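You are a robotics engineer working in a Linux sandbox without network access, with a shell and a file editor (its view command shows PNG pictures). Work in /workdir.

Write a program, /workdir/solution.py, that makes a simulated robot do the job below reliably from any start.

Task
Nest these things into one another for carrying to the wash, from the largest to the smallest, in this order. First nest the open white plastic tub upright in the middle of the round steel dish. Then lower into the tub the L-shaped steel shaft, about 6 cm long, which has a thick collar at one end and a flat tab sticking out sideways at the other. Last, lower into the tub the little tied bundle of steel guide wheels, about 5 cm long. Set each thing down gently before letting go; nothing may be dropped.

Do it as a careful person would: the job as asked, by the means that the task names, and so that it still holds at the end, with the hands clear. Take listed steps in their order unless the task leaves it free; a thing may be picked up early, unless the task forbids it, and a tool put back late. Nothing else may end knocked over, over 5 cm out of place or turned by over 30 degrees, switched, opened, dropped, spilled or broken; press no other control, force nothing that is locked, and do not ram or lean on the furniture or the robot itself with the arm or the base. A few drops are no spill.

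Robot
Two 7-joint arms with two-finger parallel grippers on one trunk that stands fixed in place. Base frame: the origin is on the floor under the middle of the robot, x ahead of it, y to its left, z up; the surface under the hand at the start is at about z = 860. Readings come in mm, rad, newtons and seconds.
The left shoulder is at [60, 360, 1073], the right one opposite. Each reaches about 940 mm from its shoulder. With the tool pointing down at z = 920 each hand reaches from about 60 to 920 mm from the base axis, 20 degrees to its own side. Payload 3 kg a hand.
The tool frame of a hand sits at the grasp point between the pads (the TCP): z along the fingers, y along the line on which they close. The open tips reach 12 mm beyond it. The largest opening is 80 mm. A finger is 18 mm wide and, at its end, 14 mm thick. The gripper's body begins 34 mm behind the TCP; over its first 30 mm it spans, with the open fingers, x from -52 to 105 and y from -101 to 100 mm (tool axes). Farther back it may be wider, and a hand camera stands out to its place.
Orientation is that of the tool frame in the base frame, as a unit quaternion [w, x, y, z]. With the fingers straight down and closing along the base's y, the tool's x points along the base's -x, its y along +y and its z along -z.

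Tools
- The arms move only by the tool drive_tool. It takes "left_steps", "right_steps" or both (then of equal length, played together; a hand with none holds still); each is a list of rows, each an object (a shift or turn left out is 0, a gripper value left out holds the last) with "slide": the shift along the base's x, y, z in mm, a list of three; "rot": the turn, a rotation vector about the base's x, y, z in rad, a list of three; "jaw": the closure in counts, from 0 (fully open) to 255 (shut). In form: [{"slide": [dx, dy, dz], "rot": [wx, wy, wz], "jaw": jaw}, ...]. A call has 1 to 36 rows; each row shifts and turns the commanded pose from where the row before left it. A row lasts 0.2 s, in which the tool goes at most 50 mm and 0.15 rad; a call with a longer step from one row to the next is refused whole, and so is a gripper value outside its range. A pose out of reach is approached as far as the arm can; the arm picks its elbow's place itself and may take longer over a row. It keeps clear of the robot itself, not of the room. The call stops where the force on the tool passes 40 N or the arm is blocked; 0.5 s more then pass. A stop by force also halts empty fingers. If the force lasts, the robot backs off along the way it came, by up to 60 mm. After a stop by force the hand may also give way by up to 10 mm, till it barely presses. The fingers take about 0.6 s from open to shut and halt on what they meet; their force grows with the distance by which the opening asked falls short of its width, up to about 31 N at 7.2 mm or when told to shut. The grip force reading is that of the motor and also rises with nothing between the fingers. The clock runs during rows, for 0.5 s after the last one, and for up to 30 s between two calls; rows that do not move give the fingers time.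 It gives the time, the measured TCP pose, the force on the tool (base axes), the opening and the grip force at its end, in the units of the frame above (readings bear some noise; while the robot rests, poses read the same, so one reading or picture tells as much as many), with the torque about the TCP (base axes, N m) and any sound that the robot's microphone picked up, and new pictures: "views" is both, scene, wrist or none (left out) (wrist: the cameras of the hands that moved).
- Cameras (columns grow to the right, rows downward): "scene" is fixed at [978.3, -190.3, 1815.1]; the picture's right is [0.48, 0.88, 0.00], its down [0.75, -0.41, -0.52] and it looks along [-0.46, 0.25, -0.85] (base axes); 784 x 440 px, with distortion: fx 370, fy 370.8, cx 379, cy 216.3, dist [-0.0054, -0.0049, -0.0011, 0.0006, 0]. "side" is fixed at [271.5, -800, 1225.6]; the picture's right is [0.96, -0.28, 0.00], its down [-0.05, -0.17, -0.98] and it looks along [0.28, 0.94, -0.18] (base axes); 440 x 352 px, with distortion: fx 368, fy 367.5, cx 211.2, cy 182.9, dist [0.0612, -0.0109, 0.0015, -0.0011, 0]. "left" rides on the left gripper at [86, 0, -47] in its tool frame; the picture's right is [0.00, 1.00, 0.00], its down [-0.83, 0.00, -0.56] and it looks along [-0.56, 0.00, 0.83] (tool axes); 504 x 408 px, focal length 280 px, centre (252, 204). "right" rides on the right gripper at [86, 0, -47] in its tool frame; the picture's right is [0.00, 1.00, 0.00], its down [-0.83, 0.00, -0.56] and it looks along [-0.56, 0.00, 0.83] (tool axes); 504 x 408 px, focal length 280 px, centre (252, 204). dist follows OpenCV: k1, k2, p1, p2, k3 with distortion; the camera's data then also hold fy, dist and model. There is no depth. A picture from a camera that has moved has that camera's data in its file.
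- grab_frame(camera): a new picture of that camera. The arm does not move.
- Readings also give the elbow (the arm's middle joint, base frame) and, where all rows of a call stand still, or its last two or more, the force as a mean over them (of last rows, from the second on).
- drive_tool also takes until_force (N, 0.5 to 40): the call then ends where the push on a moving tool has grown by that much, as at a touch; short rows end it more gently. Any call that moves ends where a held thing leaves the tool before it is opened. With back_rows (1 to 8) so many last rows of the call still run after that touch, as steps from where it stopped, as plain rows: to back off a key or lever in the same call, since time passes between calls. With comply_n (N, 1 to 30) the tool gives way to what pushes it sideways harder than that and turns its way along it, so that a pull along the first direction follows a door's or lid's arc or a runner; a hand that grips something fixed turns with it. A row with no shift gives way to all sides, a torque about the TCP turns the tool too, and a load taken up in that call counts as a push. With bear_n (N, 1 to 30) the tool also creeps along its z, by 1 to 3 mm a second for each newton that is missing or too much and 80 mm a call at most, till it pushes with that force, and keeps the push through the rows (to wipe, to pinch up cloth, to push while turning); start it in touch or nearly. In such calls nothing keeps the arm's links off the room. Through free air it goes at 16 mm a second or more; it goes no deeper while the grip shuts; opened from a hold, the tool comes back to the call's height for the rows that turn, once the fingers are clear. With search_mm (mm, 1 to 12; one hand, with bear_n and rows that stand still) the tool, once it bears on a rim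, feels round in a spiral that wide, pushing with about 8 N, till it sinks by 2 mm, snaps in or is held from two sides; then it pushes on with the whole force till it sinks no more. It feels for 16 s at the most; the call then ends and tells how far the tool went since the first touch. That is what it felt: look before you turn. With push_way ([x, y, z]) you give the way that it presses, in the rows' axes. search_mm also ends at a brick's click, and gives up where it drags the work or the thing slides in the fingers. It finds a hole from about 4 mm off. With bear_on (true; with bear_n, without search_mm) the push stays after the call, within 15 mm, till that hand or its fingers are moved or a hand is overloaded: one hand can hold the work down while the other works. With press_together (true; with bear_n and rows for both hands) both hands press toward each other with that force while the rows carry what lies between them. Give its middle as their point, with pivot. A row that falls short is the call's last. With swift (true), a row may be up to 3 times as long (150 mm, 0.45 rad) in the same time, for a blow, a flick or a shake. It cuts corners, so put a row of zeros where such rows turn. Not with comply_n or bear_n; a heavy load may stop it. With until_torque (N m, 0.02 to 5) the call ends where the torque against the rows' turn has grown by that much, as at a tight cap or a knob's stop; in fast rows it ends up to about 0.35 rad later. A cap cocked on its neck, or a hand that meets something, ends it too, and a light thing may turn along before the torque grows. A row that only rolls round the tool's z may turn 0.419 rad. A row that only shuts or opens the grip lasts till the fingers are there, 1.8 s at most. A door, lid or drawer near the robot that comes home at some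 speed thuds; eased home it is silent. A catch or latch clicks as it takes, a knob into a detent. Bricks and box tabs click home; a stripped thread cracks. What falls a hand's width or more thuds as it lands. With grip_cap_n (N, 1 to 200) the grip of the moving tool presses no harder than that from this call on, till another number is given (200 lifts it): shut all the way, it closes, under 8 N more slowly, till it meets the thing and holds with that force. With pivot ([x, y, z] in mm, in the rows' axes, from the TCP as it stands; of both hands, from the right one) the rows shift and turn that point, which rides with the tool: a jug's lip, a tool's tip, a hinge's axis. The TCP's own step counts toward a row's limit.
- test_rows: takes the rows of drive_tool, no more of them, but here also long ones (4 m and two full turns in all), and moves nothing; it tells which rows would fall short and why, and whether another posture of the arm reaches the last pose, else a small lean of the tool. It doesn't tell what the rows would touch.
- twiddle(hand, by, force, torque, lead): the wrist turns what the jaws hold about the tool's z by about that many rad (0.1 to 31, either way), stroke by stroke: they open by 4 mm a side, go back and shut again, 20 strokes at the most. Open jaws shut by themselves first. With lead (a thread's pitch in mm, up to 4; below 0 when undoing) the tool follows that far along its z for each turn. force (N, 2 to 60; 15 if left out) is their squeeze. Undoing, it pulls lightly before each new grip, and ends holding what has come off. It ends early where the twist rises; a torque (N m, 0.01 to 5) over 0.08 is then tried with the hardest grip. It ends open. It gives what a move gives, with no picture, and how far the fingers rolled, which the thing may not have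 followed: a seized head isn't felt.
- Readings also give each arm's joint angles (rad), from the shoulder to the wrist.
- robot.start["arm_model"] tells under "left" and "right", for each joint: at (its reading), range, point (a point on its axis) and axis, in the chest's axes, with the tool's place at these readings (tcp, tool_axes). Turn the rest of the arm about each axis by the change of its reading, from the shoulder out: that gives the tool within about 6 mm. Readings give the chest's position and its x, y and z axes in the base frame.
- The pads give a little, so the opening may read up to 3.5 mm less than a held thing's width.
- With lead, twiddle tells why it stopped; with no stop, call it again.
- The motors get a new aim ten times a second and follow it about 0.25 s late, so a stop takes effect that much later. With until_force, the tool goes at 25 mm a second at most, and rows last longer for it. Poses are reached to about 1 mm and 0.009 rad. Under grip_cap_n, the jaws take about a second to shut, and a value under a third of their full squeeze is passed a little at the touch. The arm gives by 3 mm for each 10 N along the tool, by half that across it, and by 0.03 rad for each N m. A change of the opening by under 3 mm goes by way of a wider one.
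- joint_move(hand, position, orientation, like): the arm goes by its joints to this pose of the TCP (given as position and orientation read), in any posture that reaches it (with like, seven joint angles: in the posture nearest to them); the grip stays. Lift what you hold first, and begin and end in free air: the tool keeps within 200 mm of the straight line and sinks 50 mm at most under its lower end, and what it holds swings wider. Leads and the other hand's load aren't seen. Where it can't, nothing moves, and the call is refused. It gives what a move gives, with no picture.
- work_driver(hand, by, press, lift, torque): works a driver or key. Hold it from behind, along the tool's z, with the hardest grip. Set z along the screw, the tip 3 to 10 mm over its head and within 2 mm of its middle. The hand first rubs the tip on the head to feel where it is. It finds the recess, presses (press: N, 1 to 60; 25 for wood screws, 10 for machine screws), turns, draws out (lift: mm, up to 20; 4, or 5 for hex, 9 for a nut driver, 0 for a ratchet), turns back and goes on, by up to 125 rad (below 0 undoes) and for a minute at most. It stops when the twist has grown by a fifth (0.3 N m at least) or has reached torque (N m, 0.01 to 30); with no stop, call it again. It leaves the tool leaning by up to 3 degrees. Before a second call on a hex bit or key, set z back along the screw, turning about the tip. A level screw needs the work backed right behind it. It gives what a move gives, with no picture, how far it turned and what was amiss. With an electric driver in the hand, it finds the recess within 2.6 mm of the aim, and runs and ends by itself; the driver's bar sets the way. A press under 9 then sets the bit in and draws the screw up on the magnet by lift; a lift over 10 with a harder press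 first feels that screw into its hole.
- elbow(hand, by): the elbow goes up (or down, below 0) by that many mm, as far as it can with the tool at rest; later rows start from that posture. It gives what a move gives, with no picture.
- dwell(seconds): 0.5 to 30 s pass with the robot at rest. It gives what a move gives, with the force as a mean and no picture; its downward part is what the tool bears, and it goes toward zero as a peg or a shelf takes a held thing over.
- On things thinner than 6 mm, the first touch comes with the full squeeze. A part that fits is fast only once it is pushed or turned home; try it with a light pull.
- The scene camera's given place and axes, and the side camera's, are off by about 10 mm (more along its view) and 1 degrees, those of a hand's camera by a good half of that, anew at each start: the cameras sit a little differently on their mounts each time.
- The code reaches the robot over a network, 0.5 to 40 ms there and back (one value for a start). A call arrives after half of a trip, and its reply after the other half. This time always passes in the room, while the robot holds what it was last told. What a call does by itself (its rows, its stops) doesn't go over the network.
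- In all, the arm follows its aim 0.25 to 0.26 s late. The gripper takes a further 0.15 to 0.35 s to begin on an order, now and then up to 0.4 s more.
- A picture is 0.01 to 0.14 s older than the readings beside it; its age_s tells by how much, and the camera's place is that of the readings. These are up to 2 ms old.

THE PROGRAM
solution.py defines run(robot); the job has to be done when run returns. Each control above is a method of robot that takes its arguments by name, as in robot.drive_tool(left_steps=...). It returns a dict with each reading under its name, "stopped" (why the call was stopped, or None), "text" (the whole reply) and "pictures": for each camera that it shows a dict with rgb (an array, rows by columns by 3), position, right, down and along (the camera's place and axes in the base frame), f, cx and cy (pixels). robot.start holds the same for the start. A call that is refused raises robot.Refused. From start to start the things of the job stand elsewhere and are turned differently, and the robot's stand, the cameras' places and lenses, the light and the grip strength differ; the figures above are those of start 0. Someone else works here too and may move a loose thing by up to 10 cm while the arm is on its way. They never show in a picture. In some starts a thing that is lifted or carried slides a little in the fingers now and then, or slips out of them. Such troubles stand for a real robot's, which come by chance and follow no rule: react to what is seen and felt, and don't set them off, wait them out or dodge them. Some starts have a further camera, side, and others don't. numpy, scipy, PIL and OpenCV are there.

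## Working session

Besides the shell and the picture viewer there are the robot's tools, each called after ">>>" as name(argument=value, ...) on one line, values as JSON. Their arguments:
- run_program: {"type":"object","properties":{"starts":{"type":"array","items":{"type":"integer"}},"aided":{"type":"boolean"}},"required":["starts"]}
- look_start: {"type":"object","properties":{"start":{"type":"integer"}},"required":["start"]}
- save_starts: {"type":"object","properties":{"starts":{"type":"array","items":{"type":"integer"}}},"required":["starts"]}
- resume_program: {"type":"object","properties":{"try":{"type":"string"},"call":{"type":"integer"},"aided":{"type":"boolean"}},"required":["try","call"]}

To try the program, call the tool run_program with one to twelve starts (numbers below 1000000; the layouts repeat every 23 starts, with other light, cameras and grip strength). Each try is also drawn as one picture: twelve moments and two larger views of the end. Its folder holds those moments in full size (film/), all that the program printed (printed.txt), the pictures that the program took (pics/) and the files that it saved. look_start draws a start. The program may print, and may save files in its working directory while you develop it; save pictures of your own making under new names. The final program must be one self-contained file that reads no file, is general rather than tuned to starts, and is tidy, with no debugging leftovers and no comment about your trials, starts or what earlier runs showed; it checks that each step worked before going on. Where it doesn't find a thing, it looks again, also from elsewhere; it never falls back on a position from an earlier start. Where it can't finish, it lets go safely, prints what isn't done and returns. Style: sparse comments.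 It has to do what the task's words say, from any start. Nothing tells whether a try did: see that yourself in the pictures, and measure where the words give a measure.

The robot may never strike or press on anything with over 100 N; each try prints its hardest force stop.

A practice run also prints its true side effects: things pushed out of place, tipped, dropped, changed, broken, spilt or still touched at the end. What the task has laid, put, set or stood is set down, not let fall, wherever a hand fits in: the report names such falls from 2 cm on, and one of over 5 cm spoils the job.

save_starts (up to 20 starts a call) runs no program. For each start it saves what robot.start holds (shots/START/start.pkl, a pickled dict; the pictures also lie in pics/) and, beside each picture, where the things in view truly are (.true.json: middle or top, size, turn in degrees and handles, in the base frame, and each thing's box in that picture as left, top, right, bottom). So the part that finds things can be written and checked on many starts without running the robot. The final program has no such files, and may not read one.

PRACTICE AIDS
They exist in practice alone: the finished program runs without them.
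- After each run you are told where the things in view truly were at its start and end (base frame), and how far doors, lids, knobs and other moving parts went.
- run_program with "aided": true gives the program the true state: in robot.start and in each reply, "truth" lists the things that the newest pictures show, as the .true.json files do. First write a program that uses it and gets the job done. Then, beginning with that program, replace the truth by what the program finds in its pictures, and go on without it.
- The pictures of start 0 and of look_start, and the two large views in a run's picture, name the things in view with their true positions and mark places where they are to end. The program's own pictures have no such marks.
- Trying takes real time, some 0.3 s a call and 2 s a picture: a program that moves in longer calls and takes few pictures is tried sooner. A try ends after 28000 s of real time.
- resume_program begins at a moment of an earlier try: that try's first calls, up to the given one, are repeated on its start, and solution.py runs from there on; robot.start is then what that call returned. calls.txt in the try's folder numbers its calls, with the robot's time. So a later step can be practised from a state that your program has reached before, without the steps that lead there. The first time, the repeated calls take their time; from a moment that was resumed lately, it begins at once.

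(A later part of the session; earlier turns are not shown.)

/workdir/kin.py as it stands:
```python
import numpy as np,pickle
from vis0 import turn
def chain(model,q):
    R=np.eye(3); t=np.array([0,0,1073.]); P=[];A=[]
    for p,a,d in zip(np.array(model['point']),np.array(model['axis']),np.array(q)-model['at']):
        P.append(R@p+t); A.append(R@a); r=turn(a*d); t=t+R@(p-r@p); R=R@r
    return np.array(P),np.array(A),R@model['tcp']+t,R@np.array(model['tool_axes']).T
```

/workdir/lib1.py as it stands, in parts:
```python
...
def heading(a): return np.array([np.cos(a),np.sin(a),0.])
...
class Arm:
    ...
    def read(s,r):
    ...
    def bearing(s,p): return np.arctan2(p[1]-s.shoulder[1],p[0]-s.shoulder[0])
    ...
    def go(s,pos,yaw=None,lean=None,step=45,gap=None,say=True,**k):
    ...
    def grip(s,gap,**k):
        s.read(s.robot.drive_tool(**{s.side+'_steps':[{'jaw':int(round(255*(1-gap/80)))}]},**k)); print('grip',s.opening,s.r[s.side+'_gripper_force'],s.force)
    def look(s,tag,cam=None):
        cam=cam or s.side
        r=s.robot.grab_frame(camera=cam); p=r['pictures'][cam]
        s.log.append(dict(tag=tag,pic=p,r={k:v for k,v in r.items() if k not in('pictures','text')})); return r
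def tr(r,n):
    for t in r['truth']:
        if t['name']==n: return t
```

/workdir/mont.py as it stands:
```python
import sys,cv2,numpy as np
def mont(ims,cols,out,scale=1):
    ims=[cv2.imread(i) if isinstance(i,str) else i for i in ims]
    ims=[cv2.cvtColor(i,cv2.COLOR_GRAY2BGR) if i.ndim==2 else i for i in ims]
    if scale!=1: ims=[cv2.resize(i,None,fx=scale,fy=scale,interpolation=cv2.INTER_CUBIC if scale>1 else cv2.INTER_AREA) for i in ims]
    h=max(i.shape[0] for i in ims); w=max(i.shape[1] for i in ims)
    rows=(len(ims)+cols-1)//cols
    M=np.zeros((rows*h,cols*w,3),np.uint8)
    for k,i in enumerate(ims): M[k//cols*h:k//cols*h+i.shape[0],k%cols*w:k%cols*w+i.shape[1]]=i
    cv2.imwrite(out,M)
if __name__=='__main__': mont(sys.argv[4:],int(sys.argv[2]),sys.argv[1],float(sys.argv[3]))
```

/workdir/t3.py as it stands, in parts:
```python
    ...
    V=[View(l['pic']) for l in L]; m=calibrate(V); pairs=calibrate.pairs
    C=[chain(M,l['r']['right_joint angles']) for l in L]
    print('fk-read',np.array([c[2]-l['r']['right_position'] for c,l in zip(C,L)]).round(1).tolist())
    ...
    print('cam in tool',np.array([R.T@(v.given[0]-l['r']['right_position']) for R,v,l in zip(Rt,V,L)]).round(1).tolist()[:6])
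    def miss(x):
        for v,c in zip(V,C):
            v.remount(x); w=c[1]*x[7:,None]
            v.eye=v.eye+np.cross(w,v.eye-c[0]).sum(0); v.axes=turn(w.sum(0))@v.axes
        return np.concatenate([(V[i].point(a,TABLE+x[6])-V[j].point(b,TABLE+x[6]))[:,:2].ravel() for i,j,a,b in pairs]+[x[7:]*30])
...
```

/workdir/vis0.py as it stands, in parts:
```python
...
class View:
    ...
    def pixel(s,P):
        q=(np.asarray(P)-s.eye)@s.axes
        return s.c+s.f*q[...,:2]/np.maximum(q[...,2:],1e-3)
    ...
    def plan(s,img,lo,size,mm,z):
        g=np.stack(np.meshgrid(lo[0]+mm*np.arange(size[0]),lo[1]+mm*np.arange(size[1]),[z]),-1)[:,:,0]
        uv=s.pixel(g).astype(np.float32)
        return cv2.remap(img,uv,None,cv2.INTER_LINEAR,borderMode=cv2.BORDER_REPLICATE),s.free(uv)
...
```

```bash
cd /workdir; python3 - <<'E'
s=open('t3.py').read()
a=s.index("    C=[chain"); b=s.index("    def miss")
s=s[:a]+'''    import re
    Q=[np.array(re.findall(r'\\[([^\\]]*)\\]',l)[2].split(),float) for l in open(f'runs/005_start{s}/printed.txt') if l[0]=='r']
    Q=[Q[i] for i in (0,1,2,3,4,5,6,7,8,10,11,13,14)]
    C=[chain(M,q) for q in Q]
'''+s[b:]
open('t3.py','w').write(s)
E
python3 t3.py
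```

```text
1 [ 0.5  7.1 -6.9] [ 0.47 -1.28  1.94] 0.5 [-0.0031 -0.0006 -0.0009  0.0012 -0.0011 -0.0012 -0.0258] 0.26
6 [-8.8 -1.9 -6.1] [-0.31  2.31 -3.17] 0.3 [-0.0085  0.0003  0.0001  0.0002 -0.0005 -0.0007  0.0609] 0.18
18 [-6.5  1.6  3.3] [ 0.14  1.6  -1.93] 0.1 [ 0.0076 -0.0004 -0.0003  0.0006  0.0004 -0.0001  0.0368] 0.22
19 [10.6 -0.6 -7.5] [-0.02 -2.77  3.55] 0.1 [-0.007   0.001   0.0024  0.002   0.0007 -0.0018 -0.0836] 0.38
13 [-11.4  -1.3 -11.2] [-0.03  3.79 -3.92] 1.6 [ 0.0029  0.002   0.0026  0.0042 -0.0007 -0.0066  0.0951] 0.48
```

```bash
cd /workdir; cat > t4.py <<'E'
from vis0 import *
from mont import mont
L=pickle.load(open('runs/005_start18/log.pkl','rb'))
m=np.r_[-3.6,1.6,3.3,np.radians([.15,.43,-.2])]
V=[View(l['pic'],m) for l in L]
def draw(v,c,rings,half,S=4):
    u=v.pixel(np.array([*c,890])); x0,y0=np.clip((u-half).astype(int),0,[504-2*half,408-2*half])
    S=500/(2*half)
    im=cv2.resize(v.rgb[y0:y0+2*half,x0:x0+2*half,::-1],None,fx=S,fy=S,interpolation=cv2.INTER_CUBIC)
    a=np.linspace(0,2*np.pi,40,endpoint=False)
    for k,(r,z) in enumerate(rings):
        for p in v.pixel(np.c_[c[0]+r*np.cos(a),c[1]+r*np.sin(a),z+0*a]):
            cv2.circle(im,tuple(((p-[x0,y0]+.5)*S).astype(int).tolist()),1,[(0,0,255),(0,255,0),(255,0,0)][k],-1)
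    return im
T=[(51,927),(44,862)];D=[(74,902),(55,862)]
ims=[draw(V[1],(456,20),T,75),draw(V[9],(456,20),T,90),draw(V[10],(456,20),T,135),draw(V[11],(387,389),D,115),draw(V[12],(387,389),D,165)]
L=pickle.load(open('runs/004_start0/log.pkl','rb'))
ims.append(cv2.resize(L[10][1]['rgb'][220:370,354:504,::-1][::-1],(500,500),interpolation=cv2.INTER_CUBIC))
mont(ims,3,'v/a.png')
E
python3 t4.py
```

```text
(no output)
```

View /workdir/v/a.png

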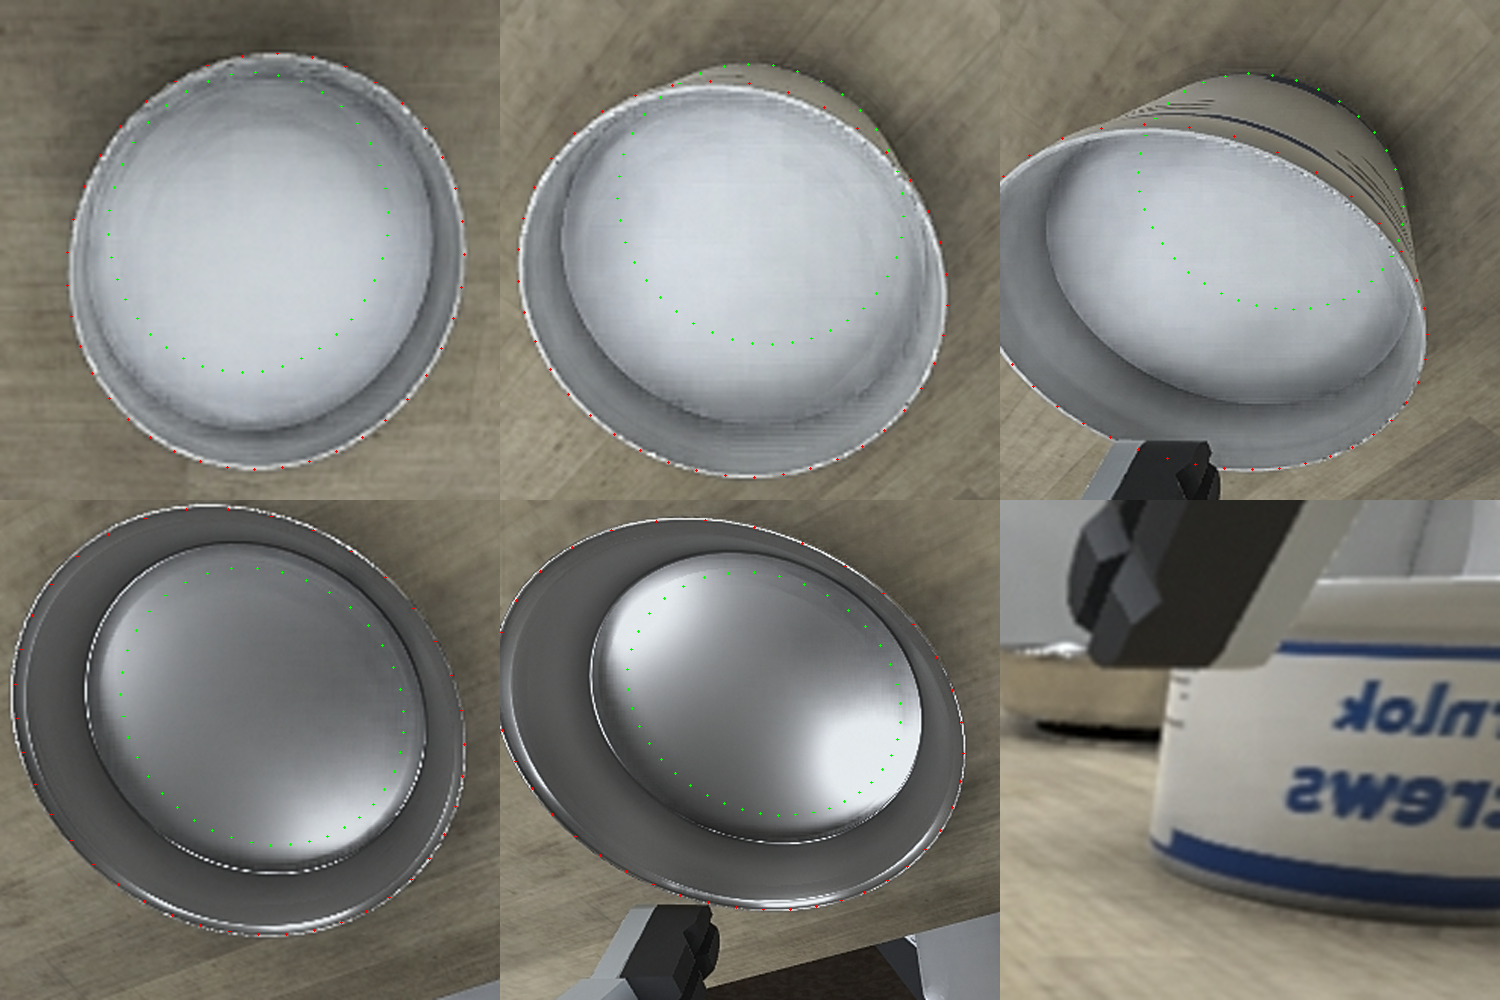

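```bash
cd /workdir; cat >> t4.py <<'E'
from scipy.ndimage import map_coordinates
def scan(vs,c,rs,zs):
    a=np.linspace(0,2*np.pi,120,endpoint=False); out=[]
    G=[cv2.GaussianBlur(v.rgb.mean(2),(0,0),.7) for v in vs]
    for r in rs:
        for z in zs:
            t=0
            for v,g in zip(vs,G):
                f=lambda r:map_coordinates(g,v.pixel(np.c_[c[0]+r*np.cos(a),c[1]+r*np.sin(a),z+0*a])[:,::-1].T,order=1)
                t+=np.minimum(abs(f(r-.7)-f(r+.7)),15).mean()
            out.append((round(t,1),r,z))
    return sorted(out)[::-1][:6]
print(scan([V[1],V[9],V[10],V[4]],(456,20),np.arange(38,49,.5),np.arange(860,915,1.)))
print(scan([V[11],V[12]],(387,389),np.arange(52,68,.5),np.arange(860,885,1.)))
print(scan([V[11],V[12]],(387,389),np.arange(68,78,.5),np.arange(890,910,1.)))
E
python3 t4.py
cat lib1.py > solution.py; cat >> solution.py <<'E'
def run(robot):
    log=[]; d=np.radians
    L=Arm(robot,'left',log); A=Arm(robot,'right',log)
    L.go([380,640,1300],0.6,(0,0),say=False)
    tub=np.array(tr(robot.start,'screw tub')['centre']); dish=np.array(tr(robot.start,'steel parts dish')['centre'])
    b=A.bearing(tub); y=b+np.pi/2
    def probe(n,p,z0,z1,gap):
        A.go([*p[:2],1000],y,(0,0),say=False,gap=gap); A.go([*p[:2],z0],say=False)
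        A.go([*p[:2],z1],step=4,until_force=3,say=False); print(n,A.pos,A.force); A.look(n);A.look(n,'side')
        A.go([*p[:2],1000],say=False)
    probe('table',tub+[100,60,0],890,860,0)
    probe('tub',tub,935,865,0)
    probe('dish',dish-[20,20,0],905,865,0)
    # pinch
    p=tub-heading(b)*49.5
    A.go([*p[:2],1000],gap=30); A.go([*p[:2],950]); A.look('a'); A.go([*p[:2],918],step=8,until_force=4); A.look('a')
    A.grip(0); A.look('a')
    A.go([*p[:2],990],step=15); r=A.look('a'); print(tr(r,'screw tub')); A.look('a','side')
    b=A.bearing(dish); p=dish-heading(b)*49.5
    A.go([*p[:2],990],b+np.pi/2); r=A.look('a')
    A.go([*p[:2],945]);A.look('a');A.go([*p[:2],910],step=4,until_force=2); r=A.look('a');print(tr(r,'screw tub'))
    A.grip(25); A.go([*p[:2],1030]); r=A.look('a'); print(tr(r,'screw tub'));A.look('a','side')
    pickle.dump(log,open('log.pkl','wb'))
E
```

```text
[(np.float64(41.0), np.float64(46.5), np.float64(907.0)), (np.float64(40.5), np.float64(47.0), np.float64(906.0)), (np.float64(39.5), np.float64(48.0), np.float64(914.0)), (np.float64(39.2), np.float64(46.0), np.float64(907.0)), (np.float64(39.1), np.float64(48.5), np.float64(912.0)), (np.float64(39.0), np.float64(48.5), np.float64(904.0))]
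[(np.float64(26.1), np.float64(62.5), np.float64(873.0)), (np.float64(25.9), np.float64(62.5), np.float64(872.0)), (np.float64(25.8), np.float64(62.5), np.float64(874.0)), (np.float64(25.5), np.float64(62.5), np.float64(875.0)), (np.float64(25.1), np.float64(62.0), np.float64(875.0)), (np.float64(24.8), np.float64(62.0), np.float64(873.0))]
[(np.float64(25.3), np.float64(75.0), np.float64(902.0)), (np.float64(25.0), np.float64(75.0), np.float64(901.0)), (np.float64(24.9), np.float64(74.0), np.float64(903.0)), (np.float64(24.6), np.float64(74.5), np.float64(899.0)), (np.float64(24.5), np.float64(73.5), np.float64(900.0)), (np.float64(24.4), np.float64(75.0), np.float64(899.0))]
```

>>> run_program(starts=[0], aided=true)

```text
start 0: the program ran to its end; ended at 39 s after 39 calls; force stops 1, the hardest at 40 N; side effects: none; picture: runs/006_start0/film.png
truly, at the start (base frame, mm): screw tub middle [425.0, -8.0, 894.0], turned 23.0 degrees; steel parts dish middle [347.0, 283.0, 881.0], turned -86.0 degrees; flag shaft middle [904.0, -74.0, 869.0], turned -9.0 degrees; tied guide wheels middle [835.0, -70.0, 875.0], turned 97.0 degrees; lifting lever middle [629.0, 521.0, 1044.0], turned to 0.0 degrees (shut 0.0, open 30.0); bagged timing belt middle [677.0, -259.0, 865.0], turned 6.0 degrees; bagged timing belt middle [670.0, -130.0, 865.0], turned 16.0 degrees; bagged timing belt middle [709.0, -177.0, 863.0], turned -22.0 degrees; bagged timing belt top middle [731.0, -260.0, 863.0], turned to 0.0 degrees (shut 0.0, open 70.0); bagged timing belt middle [666.0, -58.0, 867.0], turned -11.0 degrees; bagged timing belt top middle [717.0, -116.0, 863.0], turned to 0.0 degrees (shut 0.0, open 70.0); bagged timing belt top middle [753.0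, -199.0, 862.0], turned to 0.0 degrees (shut 0.0, open 70.0); bagged guide strips middle [756.0, 169.0, 864.0], turned 14.0 degrees; bagged adjusting bolt middle [723.0, 112.0, 865.0], turned -7.0 degrees; bagged timing belt top middle [718.0, -65.0, 866.0], turned to 0.0 degrees (shut 0.0, open 70.0); bagged guide strips top middle [795.0, 181.0, 862.0], turned to 0.0 degrees (shut 0.0, open 70.0)
truly, at the end (base frame, mm): screw tub middle [345.0, 277.0, 908.0], turned 45.0 degrees; steel parts dish middle [347.0, 283.0, 881.0], turned -86.0 degrees; flag shaft middle [904.0, -74.0, 869.0], turned -9.0 degrees; tied guide wheels middle [835.0, -70.0, 875.0], turned 97.0 degrees; lifting lever middle [629.0, 521.0, 1044.0], turned to 0.0 degrees (shut 0.0, open 30.0); gauge spindle middle [639.0, 585.0, 998.0], slid to -0.0 (shut 0.0, open 30.0); bagged adjusting bolt middle [723.0, 112.0, 865.0], turned -7.0 degrees
truly, parts that move: lifting lever turns from 0 (shut) to 30 (open) degrees: 0 at the start, 0 to 0 on the way, 0 at the end; bagged timing belt top turns from 0 (shut) to 70 (open) degrees: 0 at the start, 0 to 0 on the way, 0 at the end; bagged timing belt top turns from 0 (shut) to 70 (open) degrees: 0 at the start, 0 to 0 on the way, 0 at the end; bagged timing belt top turns from 0 (shut) to 70 (open) degrees: 0 at the start, 0 to 0 on the way, 0 at the end; bagged timing belt top turns from 0 (shut) to 70 (open) degrees: 0 at the start, 0 to 0 on the way, 0 at the end; bagged guide strips top turns from 0 (shut) to 70 (open) degrees: 0 at the start, 0 to 0 on the way, 0 at the end; bagged timing belt top turns from 0 (shut) to 70 (open) degrees: -0 at the start, -0 to -0 on the way, -0 at the end; bagged timing belt top turns from 0 (shut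) to 70 (open) degrees: -0 at the start, -0 to -0 on the way, -0 at the end
table [526.1  52.8 892.8] [0.4 0.2 0.7]
tub [425.   -7.3 893. ] [ 0.2 -0.6  0.8]
dish [326.9 263.7 886.1] [0.1 0.4 0.7]
r [ 389.4  -42.4 1000. ] err [-2.1 -0.9 -1. ] 0.002 [ 0.35 -0.2   0.42  2.48  0.1   0.85 -1.64] 30.0 25.5 
r [389.4 -42.4 950. ] err [-2.2 -1.4  0.8] 0.002 [ 0.34 -0.1   0.44  2.52  0.06  0.7  -1.61] 30.0 27.1 
r [389.4 -42.4 918. ] err [-0.7 -1.   0.1] 0.002 [ 0.33 -0.02  0.44  2.54  0.    0.61 -1.57] 30.0 29.7 
grip 4.8 30.7 [-1.5 -0.6  4.1]
r [389.4 -42.4 990. ] err [-0.6 -0.2  1. ] 0.003 [ 0.35 -0.18  0.42  2.48  0.09  0.83 -1.64] 4.5 32.5 
{'name': 'screw tub', 'centre': [421.0, -11.0, 962.0], 'size': [102.0, 102.0, 67.0], 'yaw': 23.0, 'tilt': 5, 'foot_top_z': [922.0, 1002.0]}
r [326.8 237.8 990. ] err [ 0.5 -1.1  0.6] 0.005 [ 0.65  0.46  0.58  1.73 -0.29  1.04 -1.39] 4.5 34.5 
r [326.8 237.8 945. ] err [-0.3 -1.   1.2] 0.005 [ 0.67  0.52  0.55  1.77 -0.33  0.95 -1.36] 4.5 35.4 
r [326.8 237.8 910. ] err [ 0.3 -0.8 30.4] 0.004 [ 0.67  0.52  0.55  1.77 -0.34  0.94 -1.36] 4.5 36.6 stopped in row 3 (right hand): the force on the tool changed by as much as was asked; the 
{'name': 'screw tub', 'centre': [346.0, 278.0, 911.0], 'size': [102.0, 102.0, 67.0], 'yaw': 45.0, 'tilt': 5, 'foot_top_z': [872.0, 951.0]}
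grip 25.5 0.0 [ 0.4 -0.2 -0.6]
r [ 326.8  237.8 1030. ] err [-0.4  0.1 -2.6] 0.0 [ 0.64  0.42  0.6   1.69 -0.27  1.11 -1.4 ] 25.5 38.7 
{'name': 'screw tub', 'centre': [345.0, 277.0, 908.0], 'size': [102.0, 102.0, 67.0], 'yaw': 45.0, 'tilt': 0, 'foot_top_z': [874.0, 941.0]}
```

```bash
cd /workdir; cat > t5.py <<'E'
from vis0 import *
from mont import mont
def crop(v,c,z,half=40,mm=1/6):
    n=int(2*half/mm); im,_=v.plan(np.ascontiguousarray(v.rgb[:,:,::-1]),np.array(c)-half,(n,n),mm,z)
    for k in range(0,n,int(10/mm)):
        for j in range(0,n,int(10/mm)): cv2.circle(im,(k,j),1,(0,0,255),-1)
    return im[::-1]
ims=[]
for s,m,sh,wh in ((18,np.r_[-3.6,1.6,3.3,np.radians([.15,.43,-.2])],(854,-74),(758,-89)),(6,np.r_[-2.9,-1.9,-7.4,np.radians([-.35,.29,-.24])],(854,-74),(785,-70))):
    L=pickle.load(open(f'runs/005_start{s}/log.pkl','rb')); V=[View(l['pic'],m) for l in L]
    dz=1.6*(s==6)
    ims+=[crop(V[7],sh,868+dz),crop(V[8],wh,876+dz),crop(V[6],wh,876+dz)]
mont(ims,3,'v/a.png')
E
python3 t5.py
```

```text
(no output)
```

View /workdir/v/a.png

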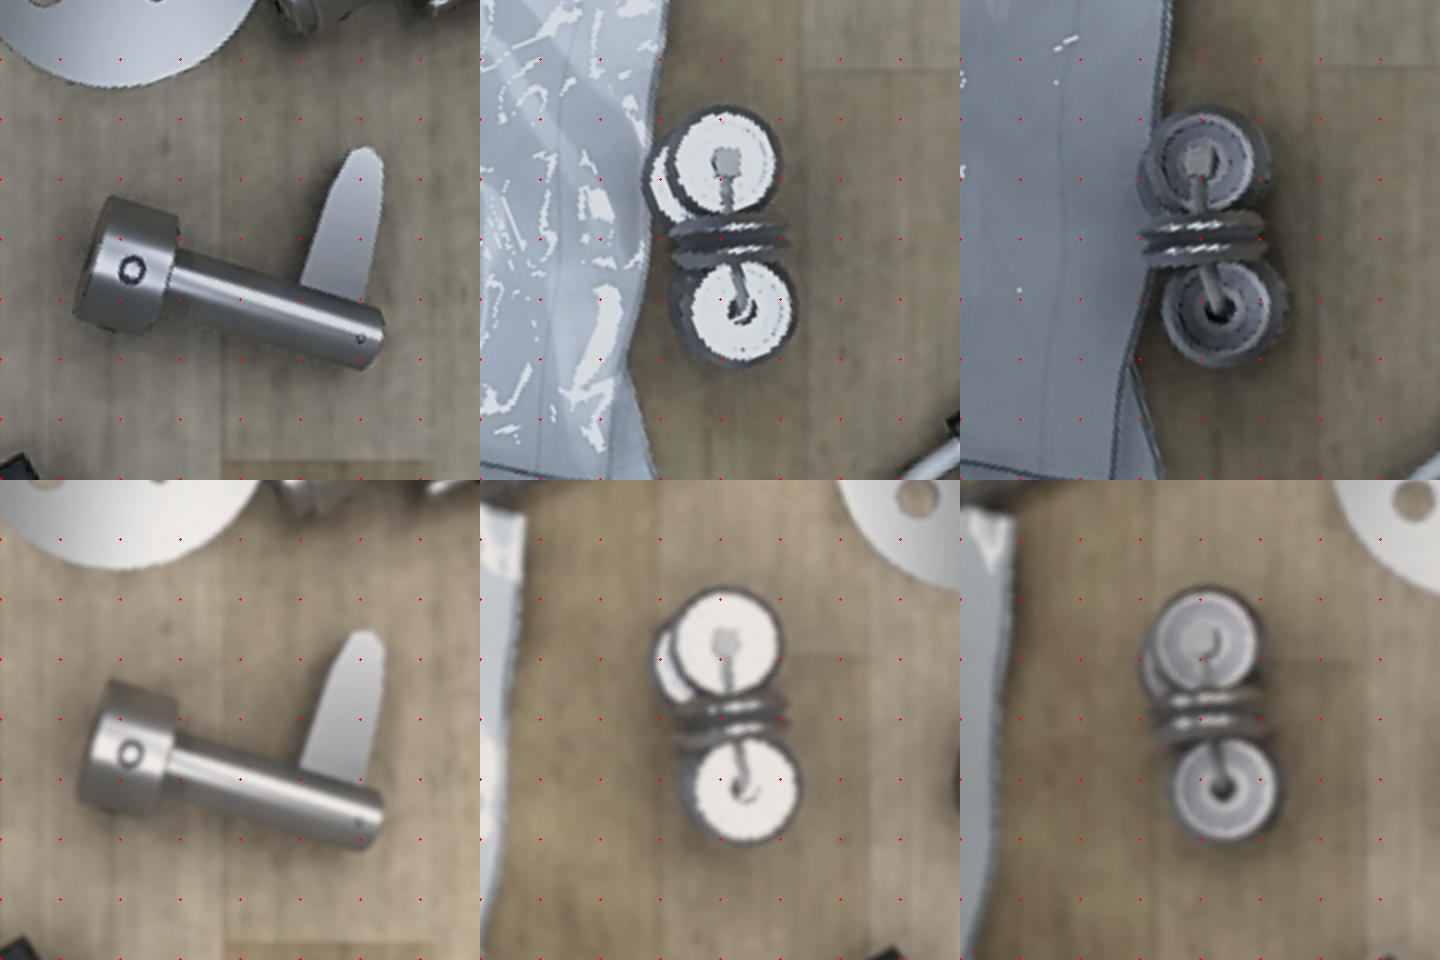

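```bash
mkdir -p /workdir/src; cd /workdir; cat > src/a_head.py <<'E'
"""Nest the tub in the steel dish, then lower the shaft and the wheel bundle into the tub."""
from itertools import combinations, product
from types import SimpleNamespace

import cv2
import numpy as np
from scipy.optimize import least_squares, minimize
from scipy.spatial.transform import Rotation

TABLE = 860.0
TUB_RADIUS, TUB_HEIGHT, TUB_FLOOR = 51.0, 67.0, 4.0
DISH_RADIUS, DISH_HEIGHT, DISH_FLOOR = 74.5, 42.0, 14.0
UP = np.array([0.0, 0.0, 1.0])
rad = np.radians


class Trouble(Exception):
    """A step did not work out; the message says which."""


def turn(vector):
    return Rotation.from_rotvec(vector).as_matrix()


def heading(angle):
    return np.array([np.cos(angle), np.sin(angle), 0.0])


def wrap(angle):
    return (angle + np.pi) % (2 * np.pi) - np.pi


def at(point, z):
    return np.array([point[0], point[1], z], float)


def apart(a, b):
    return float(np.hypot(a[0] - b[0], a[1] - b[1]))


def circle(radius, count):
    angles = np.linspace(0, 2 * np.pi, count, endpoint=False)
    return radius * np.stack([np.cos(angles), np.sin(angles), 0 * angles], 1)


E
cat > src/b_view.py <<'E'
# ---------------------------------------------------------------- pictures

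def blur(image, sigma):
    return cv2.GaussianBlur(image, (0, 0), sigma)


def sample(image, pixels):
    grid = np.ascontiguousarray(pixels, np.float32)
    values = cv2.remap(image, grid.reshape(-1, grid.shape[-2], 2), None, cv2.INTER_LINEAR,
                       borderMode=cv2.BORDER_REPLICATE)
    return values.reshape(grid.shape[:-1])


class View:
    """A picture of a hand camera, with the geometry to go between pixels and the room."""

    def __init__(self, picture, gap, mount, wood=None):
        colour = np.log(blur(picture["rgb"].astype(np.float32), 0.7) + 12)
        self.light, self.blue = colour.mean(2), colour[..., 2].copy()
        self.warmth = colour[..., 0] - colour[..., 2]
        self.f, self.gap = picture["f"], gap
        self.centre = np.array([picture["cx"], picture["cy"]]) - 0.5
        u, _, vt = np.linalg.svd(np.array([picture[k] for k in ("right", "down", "along")]).T)
        self.given = np.array(picture["position"], float), u @ vt
        self.adjust(mount, wood)

    def adjust(self, mount, wood=None):
        place, axes = self.given
        self.eye, self.axes = place + axes @ mount[:3], axes @ turn(mount[3:6])
        self.tip_row = self.centre[1] + self.f * (31 - mount[1]) / (92 - mount[2])
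        if wood is not None:
            self.solid = np.clip((wood - self.warmth - 0.09) / 0.10, 0, 1).astype(np.float32)

    def pixel(self, points):
        local = (np.asarray(points) - self.eye) @ self.axes
        return self.centre + self.f * local[..., :2] / np.maximum(local[..., 2:], 1e-3)

    def point(self, pixels, z):
        rays = np.insert((pixels - self.centre) / self.f, 2, 1.0, axis=-1) @ self.axes.T
        return self.eye + rays * (z - self.eye[2]) / rays[..., 2:]

    def shows(self, pixels):
        u, v = pixels[..., 0], pixels[..., 1]
        height, width = self.light.shape
        clear = (v < self.tip_row) | (np.abs(u - self.centre[0]) < 1.3 * self.gap - 22)
        return clear & (u > 2) & (u < width - 3) & (v > 2) & (v < height - 3)


class Plan:
    """A level grid over the bench, on which pictures are laid out as seen from above."""

    def __init__(self, low, high, cell):
        self.low, self.cell = np.array(low[:2], float), cell
        self.xy = np.stack(np.meshgrid(*(np.arange(low[k], high[k], cell) for k in (0, 1))), -1)

    def pixels(self, view, z):
        return view.pixel(np.insert(self.xy, 2, z, axis=-1))

    def read(self, image, points):
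        return sample(image, (points[..., :2] - self.low) / self.cell)

    def peaks(self, score, count, spacing):
        score = score.copy()
        for _ in range(count):
            _, best, _, (column, row) = cv2.minMaxLoc(score)
            if best <= 0:
                return
            yield row, column
            cv2.circle(score, (column, row), int(spacing / self.cell), 0, -1)


def match_grain(plan, first, second, reach):
    """Pairs of places at which two plans show the same patch of wood grain."""
    (a, a_ok), (b, b_ok), half = first, second, 24
    found = []
    for row, column in product(*(range(2 * half, n - 2 * half, half) for n in a.shape)):
        if min(a_ok[row, column], b_ok[row, column]) < 0.9:
            continue
        patch, window = (image[row - r:row + r + 1, column - r:column + r + 1]
                         for image, r in ((a, half), (b, half + reach)))
        fit = cv2.matchTemplate(window, patch, cv2.TM_CCOEFF_NORMED)
        _, best, _, (u, v) = cv2.minMaxLoc(fit)
        if best > 0.45 and 0 < u < 2 * reach and 0 < v < 2 * reach:
            fine = [(p - q) / (2 * (p + q - 2 * best) - 1e-9) for p, q in
                    ((fit[v, u - 1], fit[v, u + 1]), (fit[v - 1, u], fit[v + 1, u]))]
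            shift = (np.array([u, v]) + fine - reach) * plan.cell
            found.append([plan.xy[row, column], plan.xy[row, column] + shift])
    return np.array(found)


def calibrate(views, middle):
    """How the camera sits on its mount, the bench's height and the warmth of its wood."""
    plan = Plan(middle - 330, middle + 330, 1.0)
    pixels = [plan.pixels(view, TABLE) for view in views]
    warm = np.concatenate([sample(v.warmth, p)[v.shows(p)] for v, p in zip(views, pixels)])
    wood = float(np.median(warm[warm > np.percentile(warm, 80) - 0.15]))
    spread = np.array([6, 6, 8, 0.01, 0.01, 0.01, 3])
    guess, pairs = np.zeros(7), []

    def misses(values):
        z = TABLE + values[6]
        for view in views:
            view.adjust(values)
        gaps = [(a.point(pa, z) - b.point(pb, z))[:, :2].ravel() for a, pa, b, pb in pairs]
        return np.concatenate(gaps + [0.5 * values / spread])

    for reach in (22, 5):
        z, grains = TABLE + guess[6], []
        for view in views:
            view.adjust(guess, wood)
            grid = plan.pixels(view, z)
            bare = view.shows(grid) & (sample(view.solid, grid) < 0.5)
            bare = cv2.erode(bare.astype(np.float32), np.ones((9, 9)))
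            light = sample(view.light, grid)
            grains.append(((blur(light, 1.2) - blur(light, 5)) * bare, cv2.blur(bare, (49, 49))))
        pairs = []
        for i, j in combinations(range(len(views)), 2):
            found = match_grain(plan, grains[i], grains[j], reach)
            if len(found):
                found = np.insert(found, 2, z, axis=-1)
                pairs.append((views[i], views[i].pixel(found[:, 0]),
                              views[j], views[j].pixel(found[:, 1])))
        for scale in (3.0, 0.7):
            guess = least_squares(misses, guess, loss="cauchy", f_scale=scale, x_scale=spread).x
    agreeing = int(np.sum(np.abs(misses(guess)[:-7]) < 1.5)) // 2
    for view in views:
        view.adjust(guess, wood)
    return guess[:6], TABLE + guess[6], wood, agreeing


def climb(score, start, steps):
    """The best parameters near the given ones, and their score."""
    start, steps = np.array(start, float), np.array(steps, float)
    simplex = np.vstack([np.zeros(len(steps)), np.eye(len(steps))])
    best = minimize(lambda x: -score(start + x * steps), simplex[0], method="Nelder-Mead",
                    options=dict(initial_simplex=simplex, xatol=0.04, fatol=1e-3, maxfev=400))
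    return start + best.x * steps, -best.fun


E
cat > src/c_round.py <<'E'
# ---------------------------------------------------------------- the tub and the dish

def rim_score(view, name, centre, axis=UP, width=1.0):
    """How well the picture shows the rim there (0 to 1), and the share of it that is in view."""
    radius = TUB_RADIUS if name == "tub" else DISH_RADIUS
    ring = circle(1.0, 120) @ turn(np.cross(UP, axis)).T
    middle = view.pixel(centre + ring * radius)
    outward = view.pixel(centre + ring * (radius + 1)) - middle
    outward *= 1.3 * width / np.maximum(np.linalg.norm(outward, axis=1, keepdims=True), 1e-6)
    seen = view.shows(middle)
    sides = np.stack([middle - outward, middle + outward])
    (warm_in, warm_out), (blue_in, blue_out) = sample(view.warmth, sides), sample(view.blue, sides)
    if name == "tub":
        step = np.tanh((blue_in - blue_out) / 0.3)
    else:
        step = np.tanh(np.maximum(warm_out - warm_in, 0) / 0.2 + np.abs(blue_in - blue_out) / 1.2)
    return float(step[seen].sum() / max(seen.sum(), 40)), float(seen.mean())


def fit_rim(view, name, guess, slack=3.0):
    """The upright rim near the guess. Its height is free, since its size tells the range."""
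    def score(centre, width):
        return rim_score(view, name, centre, UP, width)[0] - 0.002 * ((centre[2] - guess[2]) / slack) ** 2

    centre = guess
    for width, step in ((3.0, 3.0), (1.0, 1.0)):
        centre, _ = climb(lambda c: score(c, width), centre, [step] * 3)
    return SimpleNamespace(centre=centre, score=rim_score(view, name, centre)[0],
                           seen=rim_score(view, name, centre)[1])


def find_rim(view, name, z, low, high):
    """The best match for the tub's or the dish's rim at height z within a patch of the bench."""
    radius = TUB_RADIUS if name == "tub" else DISH_RADIUS
    plan = Plan(np.array(low[:2]) - 90, np.array(high[:2]) + 90, 2.0)
    grid = plan.pixels(view, z)
    seen = view.shows(grid).astype(np.float32)
    solid, blue = sample(view.solid, grid), blur(sample(view.blue, grid) - sample(view.warmth, grid), 1.0)
    slope = cv2.Sobel(blue, -1, 1, 0) + 1j * cv2.Sobel(blue, -1, 0, 1)
    edges = seen * slope ** 2 / (np.abs(slope) ** 2 + 0.1)
    span = np.arange(-44, 45) * plan.cell
    offset = span[None] + 1j * span[:, None]
    band = np.exp(-0.5 * ((np.abs(offset) - radius) / 1.5) ** 2)
    disc = np.abs(offset) < radius - 3

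    def mean(image, kernel, total):
        return cv2.filter2D(np.float32(image), -1, np.float32(kernel / total), borderType=0)

    facing = band * np.exp(2j * np.angle(offset))
    round_edge = mean(edges.real, facing.real, band.sum()) + mean(edges.imag, facing.imag, band.sum())
    filled = mean(solid * seen + (1 - seen), disc, disc.sum())
    score = round_edge * filled ** 2
    score[(plan.xy < low[:2]).any(-1) | (plan.xy > high[:2]).any(-1)] = 0
    fits = []
    for row, column in plan.peaks(score, 4, 10):
        fit = fit_rim(view, name, at(plan.xy[row, column], z))
        fit.score *= filled[row, column]
        fit.rank = fit.score * score[row, column]
        fits.append(fit)
    return sorted(fits, key=lambda fit: -fit.rank)


E
cat > t6.py <<'E'
exec(''.join(open(f'src/{n}.py').read() for n in ('a_head','b_view','c_round')))
import pickle,time,json
np.set_printoptions(suppress=True,linewidth=200,precision=1)
def truth(s,n):
    for t in json.load(open(f'shots/{s}/pics/000_scene.true.json'))['things']:
        if t['name']==n: return t
for s in (1,6,18,19,13):
    L=pickle.load(open(f'runs/005_start{s}/log.pkl','rb'))
    V=[View(l['pic'],80,np.zeros(6)) for l in L]
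    t=time.time(); m,z,wood,n=calibrate(V[:5],np.array([560,60.])); print(s,m[:3],np.degrees(m[3:]),round(z,1),round(wood,2),n,round(time.time()-t,1))
    for v in V: v.adjust(m,wood)
    for name,tn,h,idx in (('tub','screw tub',67,(0,9,10)),('dish','steel parts dish',42,(0,11,12))):
        c=at(truth(s,tn)['centre'],860+h)
        for i in idx:
            F=find_rim(V[i],name,z+h,(200,-350),(720,520))
            print('   ',name,i,F[0].centre-c,'%.2f %.2f %.2f'%(F[0].score,F[0].rank,F[0].seen),' | next',[(round(f.score,2),round(float(f.rank),2)) for f in F if apart(f.centre,F[0].centre)>8][:1])
E
python3 t6.py | sed 's/np.float[0-9]*//g'
```

```text
1 [-1.6  6.4 -7.5] [ 0.3 -0.5  0.8] 862.1 0.12 1475 4.4
    tub 0 [-1.9  1.9  7.2] 0.74 0.59 1.00  | next [((0.78), 0.38)]
    tub 9 [ 0.2 -1.   2.3] 0.84 0.73 1.00  | next [((0.37), 0.16)]
    tub 10 [-0.  -1.3  1. ] 0.81 0.56 0.83  | next [((0.68), 0.21)]
    dish 0 [-2.9 -2.1  3.6] 0.64 0.28 1.00  | next [((0.44), 0.17)]
    dish 11 [ 0.3 -2.   3.1] 0.67 0.38 1.00  | next []
    dish 12 [ 0.2 -1.4  1.6] 0.64 0.28 0.90  | next []
6 [-2.8 -2.  -7.4] [-0.4  0.3 -0.2] 861.8 0.28 1526 4.7
    tub 0 [-0.9  1.3  6.4] 0.74 0.66 1.00  | next [((0.83), 0.37)]
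    tub 9 [ 0.4 -0.1  2.4] 0.79 0.70 1.00  | next [((0.08), 0.03)]
    tub 10 [ 0.3 -0.3  1.8] 0.79 0.58 0.87  | next [((0.17), 0.05)]
    dish 0 [-0.8 -2.3  8.3] 0.59 0.28 1.00  | next [((0.4), 0.15)]
    dish 11 [ 1.1 -1.2  3.8] 0.52 0.25 1.00  | next [((0.23), 0.06)]
    dish 12 [ 1.3 -1.   2.4] 0.46 0.15 0.95  | next []
18 [-3.5  1.5  3.6] [ 0.1  0.4 -0.2] 860.2 0.18 1252 3.9
    tub 0 [-2.3  1.   5.7] 0.78 0.66 1.00  | next [((0.62), 0.41)]
    tub 9 [-0.3  0.4  0.5] 0.89 0.80 1.00  | next [((0.37), 0.15)]
    tub 10 [-0.3  0.5  0.3] 0.78 0.52 0.86  | next [((0.09), 0.03)]
    dish 0 [-1.9 -2.9  2.6] 0.69 0.29 0.76  | next [((0.43), 0.16)]
    dish 11 [ 0.7 -0.4  1.9] 0.66 0.36 1.00  | next []
    dish 12 [-0.1 -0.3  0.5] 0.66 0.25 0.85  | next []
19 [ 2.8 -1.7 -7. ] [-0.1 -0.  -0.6] 861.3 0.15 1374 4.3
    tub 0 [-3.4  2.8  7.9] 0.71 0.57 1.00  | next [((0.88), 0.51)]
    tub 9 [-0.2  0.4  1.3] 0.81 0.68 1.00  | next [((0.09), 0.03)]
    tub 10 [-0.4  0.8  0.5] 0.76 0.51 0.85  | next [((0.08), 0.02)]
    dish 0 [-3.6 -1.9  4.7] 0.63 0.28 1.00  | next [((0.41), 0.14)]
    dish 11 [0.2 0.1 1.9] 0.63 0.35 1.00  | next []
    dish 12 [-0.4 -0.1  1. ] 0.62 0.27 0.94  | next []
13 [ -2.4  -2.5 -12.5] [-0.3  0.7  0.6] 866.9 0.27 1259 4.8
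    tub 0 [-1.9 -1.9 10.7] 0.75 0.65 1.00  | next [((0.47), 0.26)]
    tub 9 [ 0.9 -1.1  4.6] 0.86 0.78 1.00  | next [((0.37), 0.13)]
    tub 10 [ 0.9 -0.5  3.9] 0.82 0.58 0.87  | next [((0.07), 0.02)]
    dish 0 [-1.1 -5.9  8.9] 0.66 0.38 1.00  | next [((0.42), 0.16)]
    dish 11 [ 0.9 -0.9  6.2] 0.56 0.27 1.00  | next [((0.15), 0.04)]
    dish 12 [ 1.6 -1.   4.4] 0.51 0.12 0.90  | next [((0.13), 0.02)]
```

```bash
cd /workdir; cat > src/d_parts.py <<'E'
# ---------------------------------------------------------------- the shaft and the wheels

def cylinder(middle, axis, radius, length):
    """Points on both rims of a cylinder whose axis runs along x (0), y (1) or z (2)."""
    ends = [circle(radius, 24) + UP * side * length / 2 for side in (-1, 1)]
    return np.roll(np.vstack(ends), axis + 1, axis=1) + middle


def laid(solids, tilt):
    """The solids turned by the rotation vector and dropped onto z = 0."""
    solids = [points @ turn(tilt).T for points in solids]
    return [points - UP * min(p[:, 2].min() for p in solids) for points in solids]


# The shaft runs along x from the middle of its collar; the bundle's x is its middle wheel's axle.
TAB = np.array([[32, 0], [32, 12], [33.5, 28], [35.5, 31.5], [38.5, 31], [41, 23], [42, 12], [42, 0]])
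SHAFT = [cylinder([0, 0, 0], 0, 10.5, 13), cylinder([25, 0, 0], 0, 5.5, 38), np.insert(TAB, 2, 0, axis=1)]
WHEELS = [cylinder([0, 0, 19.5], 0, 9.6, 6), cylinder([13, 0, 12], 2, 9.7, 5),
          cylinder([-12, -1.4, 12], 2, 9.7, 5), cylinder([9.7, 4.3, 4], 2, 9.7, 5),
          cylinder([-10.5, 1, 4], 2, 9.7, 5)]


def lying(name, solids, side=0, upright=True):
    return SimpleNamespace(name=name, solids=solids, side=side, upright=upright)


RESTS = {
    "shaft": [lying("shaft", laid([p * [1, side, 1] for p in SHAFT], [0, 0.13, 0]), side) for side in (1, -1)],
    "wheels": [lying("wheels", [p + UP * 1.5 for p in laid(WHEELS, [0, 0, 0])])] + [
        lying("wheels", laid(WHEELS, [side * np.pi / 2, 0, 0]), side, False) for side in (1, -1)],
}


def outline(view, solids):
    """Points on the outline of the solids as the camera sees it, and its outward normals in pixels."""
    hulls, points, normals, owner = [], [], [], []
    for index, solid in enumerate(solids):
        pixels = view.pixel(solid).astype(np.float32)
        order = cv2.convexHull(pixels, returnPoints=False)[:, 0]
        corners, flat = solid[np.append(order, order[0])], pixels[np.append(order, order[0])]
        sides = np.diff(flat, axis=0)
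        lengths = np.linalg.norm(sides, axis=1)
        facing = sides[:, ::-1] * [1, -1] / lengths[:, None]
        hulls.append((flat[:-1], facing))
        run = np.append(0, np.cumsum(lengths))
        marks = np.arange(0, run[-1], 1.2 * view.f / np.linalg.norm(solid[0] - view.eye))
        points.append(np.stack([np.interp(marks, run, corners[:, k]) for k in range(3)], 1))
        normals.append(facing[np.searchsorted(run, marks, "right") - 1])
        owner.append(np.full(len(marks), index))
    points, normals, owner = np.vstack(points), np.vstack(normals), np.concatenate(owner)
    outside, keep = view.pixel(points) + normals, np.ones(len(points), bool)
    for index, (corners, facing) in enumerate(hulls):
        keep &= (owner == index) | (np.einsum("pck,ck->pc", outside[:, None] - corners, facing).max(1) > 0)
    return points[keep], normals[keep]


def posed(points, pose, z):
    return points @ turn(UP * pose[2]).T + at(pose, z)


def part_scorer(view, rest, pose, z, width):
    """A function that rates poses near this one by how well the part's outline fits the picture."""
    points, normals = outline(view, [posed(solid, pose, z) for solid in rest.solids])
    body = (points - at(pose, z)) @ turn(UP * pose[2])
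    normals = normals * max(1.0, width * view.f / np.linalg.norm(at(pose, z) - view.eye))
    along = normals[:, ::-1] * [1, -1]
    offsets = np.stack([-normals, normals, -along, along])

    def score(trial):
        middle = view.pixel(posed(body, trial, z))
        solid, light = sample(view.solid, middle + offsets[:2]), sample(view.light, middle + offsets)
        across, lengthwise = np.abs(light[0] - light[1]), np.abs(light[2] - light[3])
        edge = np.tanh(np.maximum(across - 1.5 * lengthwise, 0) / 0.2)
        value = solid[0] * (1 - solid[1]) + 0.6 * solid[0] * solid[1] * edge + 0.25 * edge
        return float(np.mean(value * view.shows(middle)) / 1.25)
    return score


def fit_part(view, rest, pose, z):
    for width, step in ((3.0, 3.0), (1.5, 1.5), (1.0, 0.7)):
        pose, score = climb(part_scorer(view, rest, pose, z, width), pose, [step, step, step * 0.05])
    return SimpleNamespace(rest=rest, pose=pose, score=score, base=z)


def find_part(view, name, z, around, radius, tipped=False):
    """Poses of the part within the radius, best first."""
    plan = Plan(np.array(around[:2]) - radius - 50, np.array(around[:2]) + radius + 50, 1.5)
    grid = plan.pixels(view, z + 9)
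    solid = sample(view.solid, grid) * view.shows(grid)
    far = np.linalg.norm(plan.xy - around[:2], axis=-1) > radius
    slope = (np.array(around[:2]) - view.eye[:2]) / (view.eye[2] - z)
    fits = []
    for rest in RESTS[name]:
        if not (rest.upright or tipped):
            continue
        yaws, scores = rad(np.arange(0, 360, 12)), []
        for yaw in yaws:
            shape = np.zeros((75, 75), np.uint8)
            for points in rest.solids:
                points = posed(points, (0, 0, yaw), -9)
                cells = (points[:, :2] + points[:, 2:] * slope) / plan.cell + 37
                cv2.fillConvexPoly(shape, cv2.convexHull(np.int32(cells * 16)), 1, shift=4)
            halo = cv2.dilate(shape, cv2.getStructuringElement(cv2.MORPH_ELLIPSE, (7, 7))) - shape
            inside, outside = (cv2.filter2D(solid, -1, np.float32(k / k.sum())) for k in (shape, halo))
            scores.append(inside ** 2 * (1 - 0.8 * outside))
        best, which = np.max(scores, 0), np.argmax(scores, 0)
        best[far] = 0
        for row, column in plan.peaks(best, 6, 8):
            fits.append(fit_part(view, rest, [*plan.xy[row, column], yaws[which[row, column]]], z))
    return sorted(fits, key=lambda fit: -fit.score)


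E
cat > dbg.py <<'E'
import pickle,time,json,glob,sys
exec(''.join(open(f'src/{n}.py').read() for n in ('a_head','b_view','c_round','d_parts')))
from mont import mont
np.set_printoptions(suppress=True,linewidth=200,precision=1,legacy='1.25')
def truth(s,n):
    for t in json.load(open(f'shots/{s%23}/pics/000_scene.true.json'))['things']:
        if t['name']==n: return t
def drawfit(im,v,f,col=(0,0,255),S=1):
    p,_=outline(v,[posed(x,f.pose,f.base) for x in f.rest.solids])
    for u in v.pixel(p): cv2.circle(im,tuple(((u+.5)*S).astype(int).tolist()),0 if S<2 else 1,col,-1)
E
cat > t7.py <<'E'
exec(open('dbg.py').read())
ims=[];ms=[]
for s in (1,6,18,19,13):
    L=pickle.load(open(f'runs/005_start{s}/log.pkl','rb'))
    V=[View(l['pic'],80,np.zeros(6)) for l in L]
    m,z,wood,n=calibrate(V[:5],np.array([560,60.])); print(s)
    for v in V: v.adjust(m,wood)
    ms+=[np.uint8(255*V[i].solid) for i in (0,5,7)]
    for name,tn,idx in (('shaft','flag shaft',(5,6,7)),('wheels','tied guide wheels',(5,8))):
        c=np.array(truth(s,tn)['centre'])
        for i in idx:
            t=time.time();F=find_part(V[i],name,z,V[i].eye,200 if i==5 else 110)
            print('   ',name,i,F[0].pose[:2]-c[:2],round(np.degrees(F[0].pose[2]),1),F[0].rest.side,'%.2f'%(F[0].score),' | next',[(round(f.score,2),f.pose[:2]-c[:2]) for f in F if apart(f.pose,F[0].pose)>15][:1],round(time.time()-t,1))
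            if i in(7,8):
                im=cv2.resize(L[i]['pic']['rgb'][:,:,::-1],None,fx=3,fy=3,interpolation=cv2.INTER_CUBIC); drawfit(im,V[i],F[0],S=3)
                u=(V[i].pixel(c)*3).astype(int); ims.append(im[u[1]-180:u[1]+180,u[0]-180:u[0]+180])
mont(ims,5,'v/a.png'); mont(ms,5,'v/b.png',.6)
E
python3 t7.py
```

```text
1
    shaft 5 [-21.3  -5. ] 344.6 1 0.49  | next [(0.42, array([ 73.6, -86.9]))] 2.8
    shaft 6 [-20.9  -5. ] 344.7 1 0.51  | next [(0.28, array([-6.9, 76.4]))] 1.4
    shaft 7 [-21.1  -4.8] 344.9 1 0.53  | next [(0.29, array([-6.8, 77.4]))] 1.6
    wheels 5 [ 0.8 -1.2] 93.0 0 0.61  | next [(0.25, array([ -30.3, -193.8]))] 1.2
    wheels 8 [ 1.9 -0.1] 95.5 0 0.66  | next [(0.24, array([52.5, 39.8]))] 0.9
6
    shaft 5 [-20.5  -5.2] 346.4 1 0.45  | next [(0.39, array([  12. , -206.8]))] 2.3
    shaft 6 [-20.8  -5. ] 345.4 1 0.49  | next [(0.33, array([-55.2, 101. ]))] 1.6
    shaft 7 [-21.   -4.9] 344.7 1 0.50  | next [(0.3, array([50.7, 68.2]))] 1.5
    wheels 5 [1.6 0. ] 93.3 0 0.68  | next [(0.48, array([  91.3, -217. ]))] 1.0
    wheels 8 [1.5 0.2] 94.0 0 0.70  | next [(0.39, array([-17.5, 104.1]))] 0.6
18
    shaft 5 [-20.7  -4.8] 345.0 1 0.52  | next [(0.41, array([  13.8, -208.3]))] 1.8
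    shaft 6 [-20.7  -4.2] 344.6 1 0.54  | next [(0.28, array([-6.8, 77. ]))] 1.3
    shaft 7 [-20.9  -4.3] 344.6 1 0.54  | next [(0.29, array([-6.5, 77.7]))] 1.2
    wheels 5 [ 0.5 -0.7] 95.0 0 0.68  | next [(0.36, array([ 119. , -194.1]))] 0.9
    wheels 8 [ 0.6 -0.1] 93.6 0 0.71  | next [(0.21, array([81. , 59.7]))] 0.6
19
    shaft 5 [-20.9  -4.1] 344.9 1 0.51  | next [(0.31, array([-52.7, 160.6]))] 1.7
    shaft 6 [-20.8  -4.5] 344.8 1 0.52  | next [(0.28, array([-6.8, 77.4]))] 1.2
    shaft 7 [-21.   -4.2] 345.0 1 0.52  | next [(0.34, array([ 73.9, -80.8]))] 1.1
    wheels 5 [1.7 0.5] 94.2 0 0.69  | next [(0.26, array([52. , 40.6]))] 1.0
    wheels 8 [1.8 0.9] 96.5 0 0.70  | next [(0.34, array([-19.3,  81.2]))] 0.7
13
    shaft 5 [-23.1  -4.9] 345.6 1 0.48  | next [(0.39, array([   7.9, -146.2]))] 1.6
    shaft 6 [-23.6  -6.6] 345.2 1 0.50  | next [(0.29, array([-9.4, 74.4]))] 1.1
    shaft 7 [-22.9  -5.5] 345.1 1 0.51  | next [(0.25, array([53.5, 63.7]))] 1.2
    wheels 5 [-0.4 -0.2] 94.4 0 0.68  | next [(0.31, array([158.9,  86.8]))] 1.0
    wheels 8 [ 0.3 -0.8] 95.9 0 0.69  | next [(0.31, array([-56.1,  27.8]))] 0.5
```

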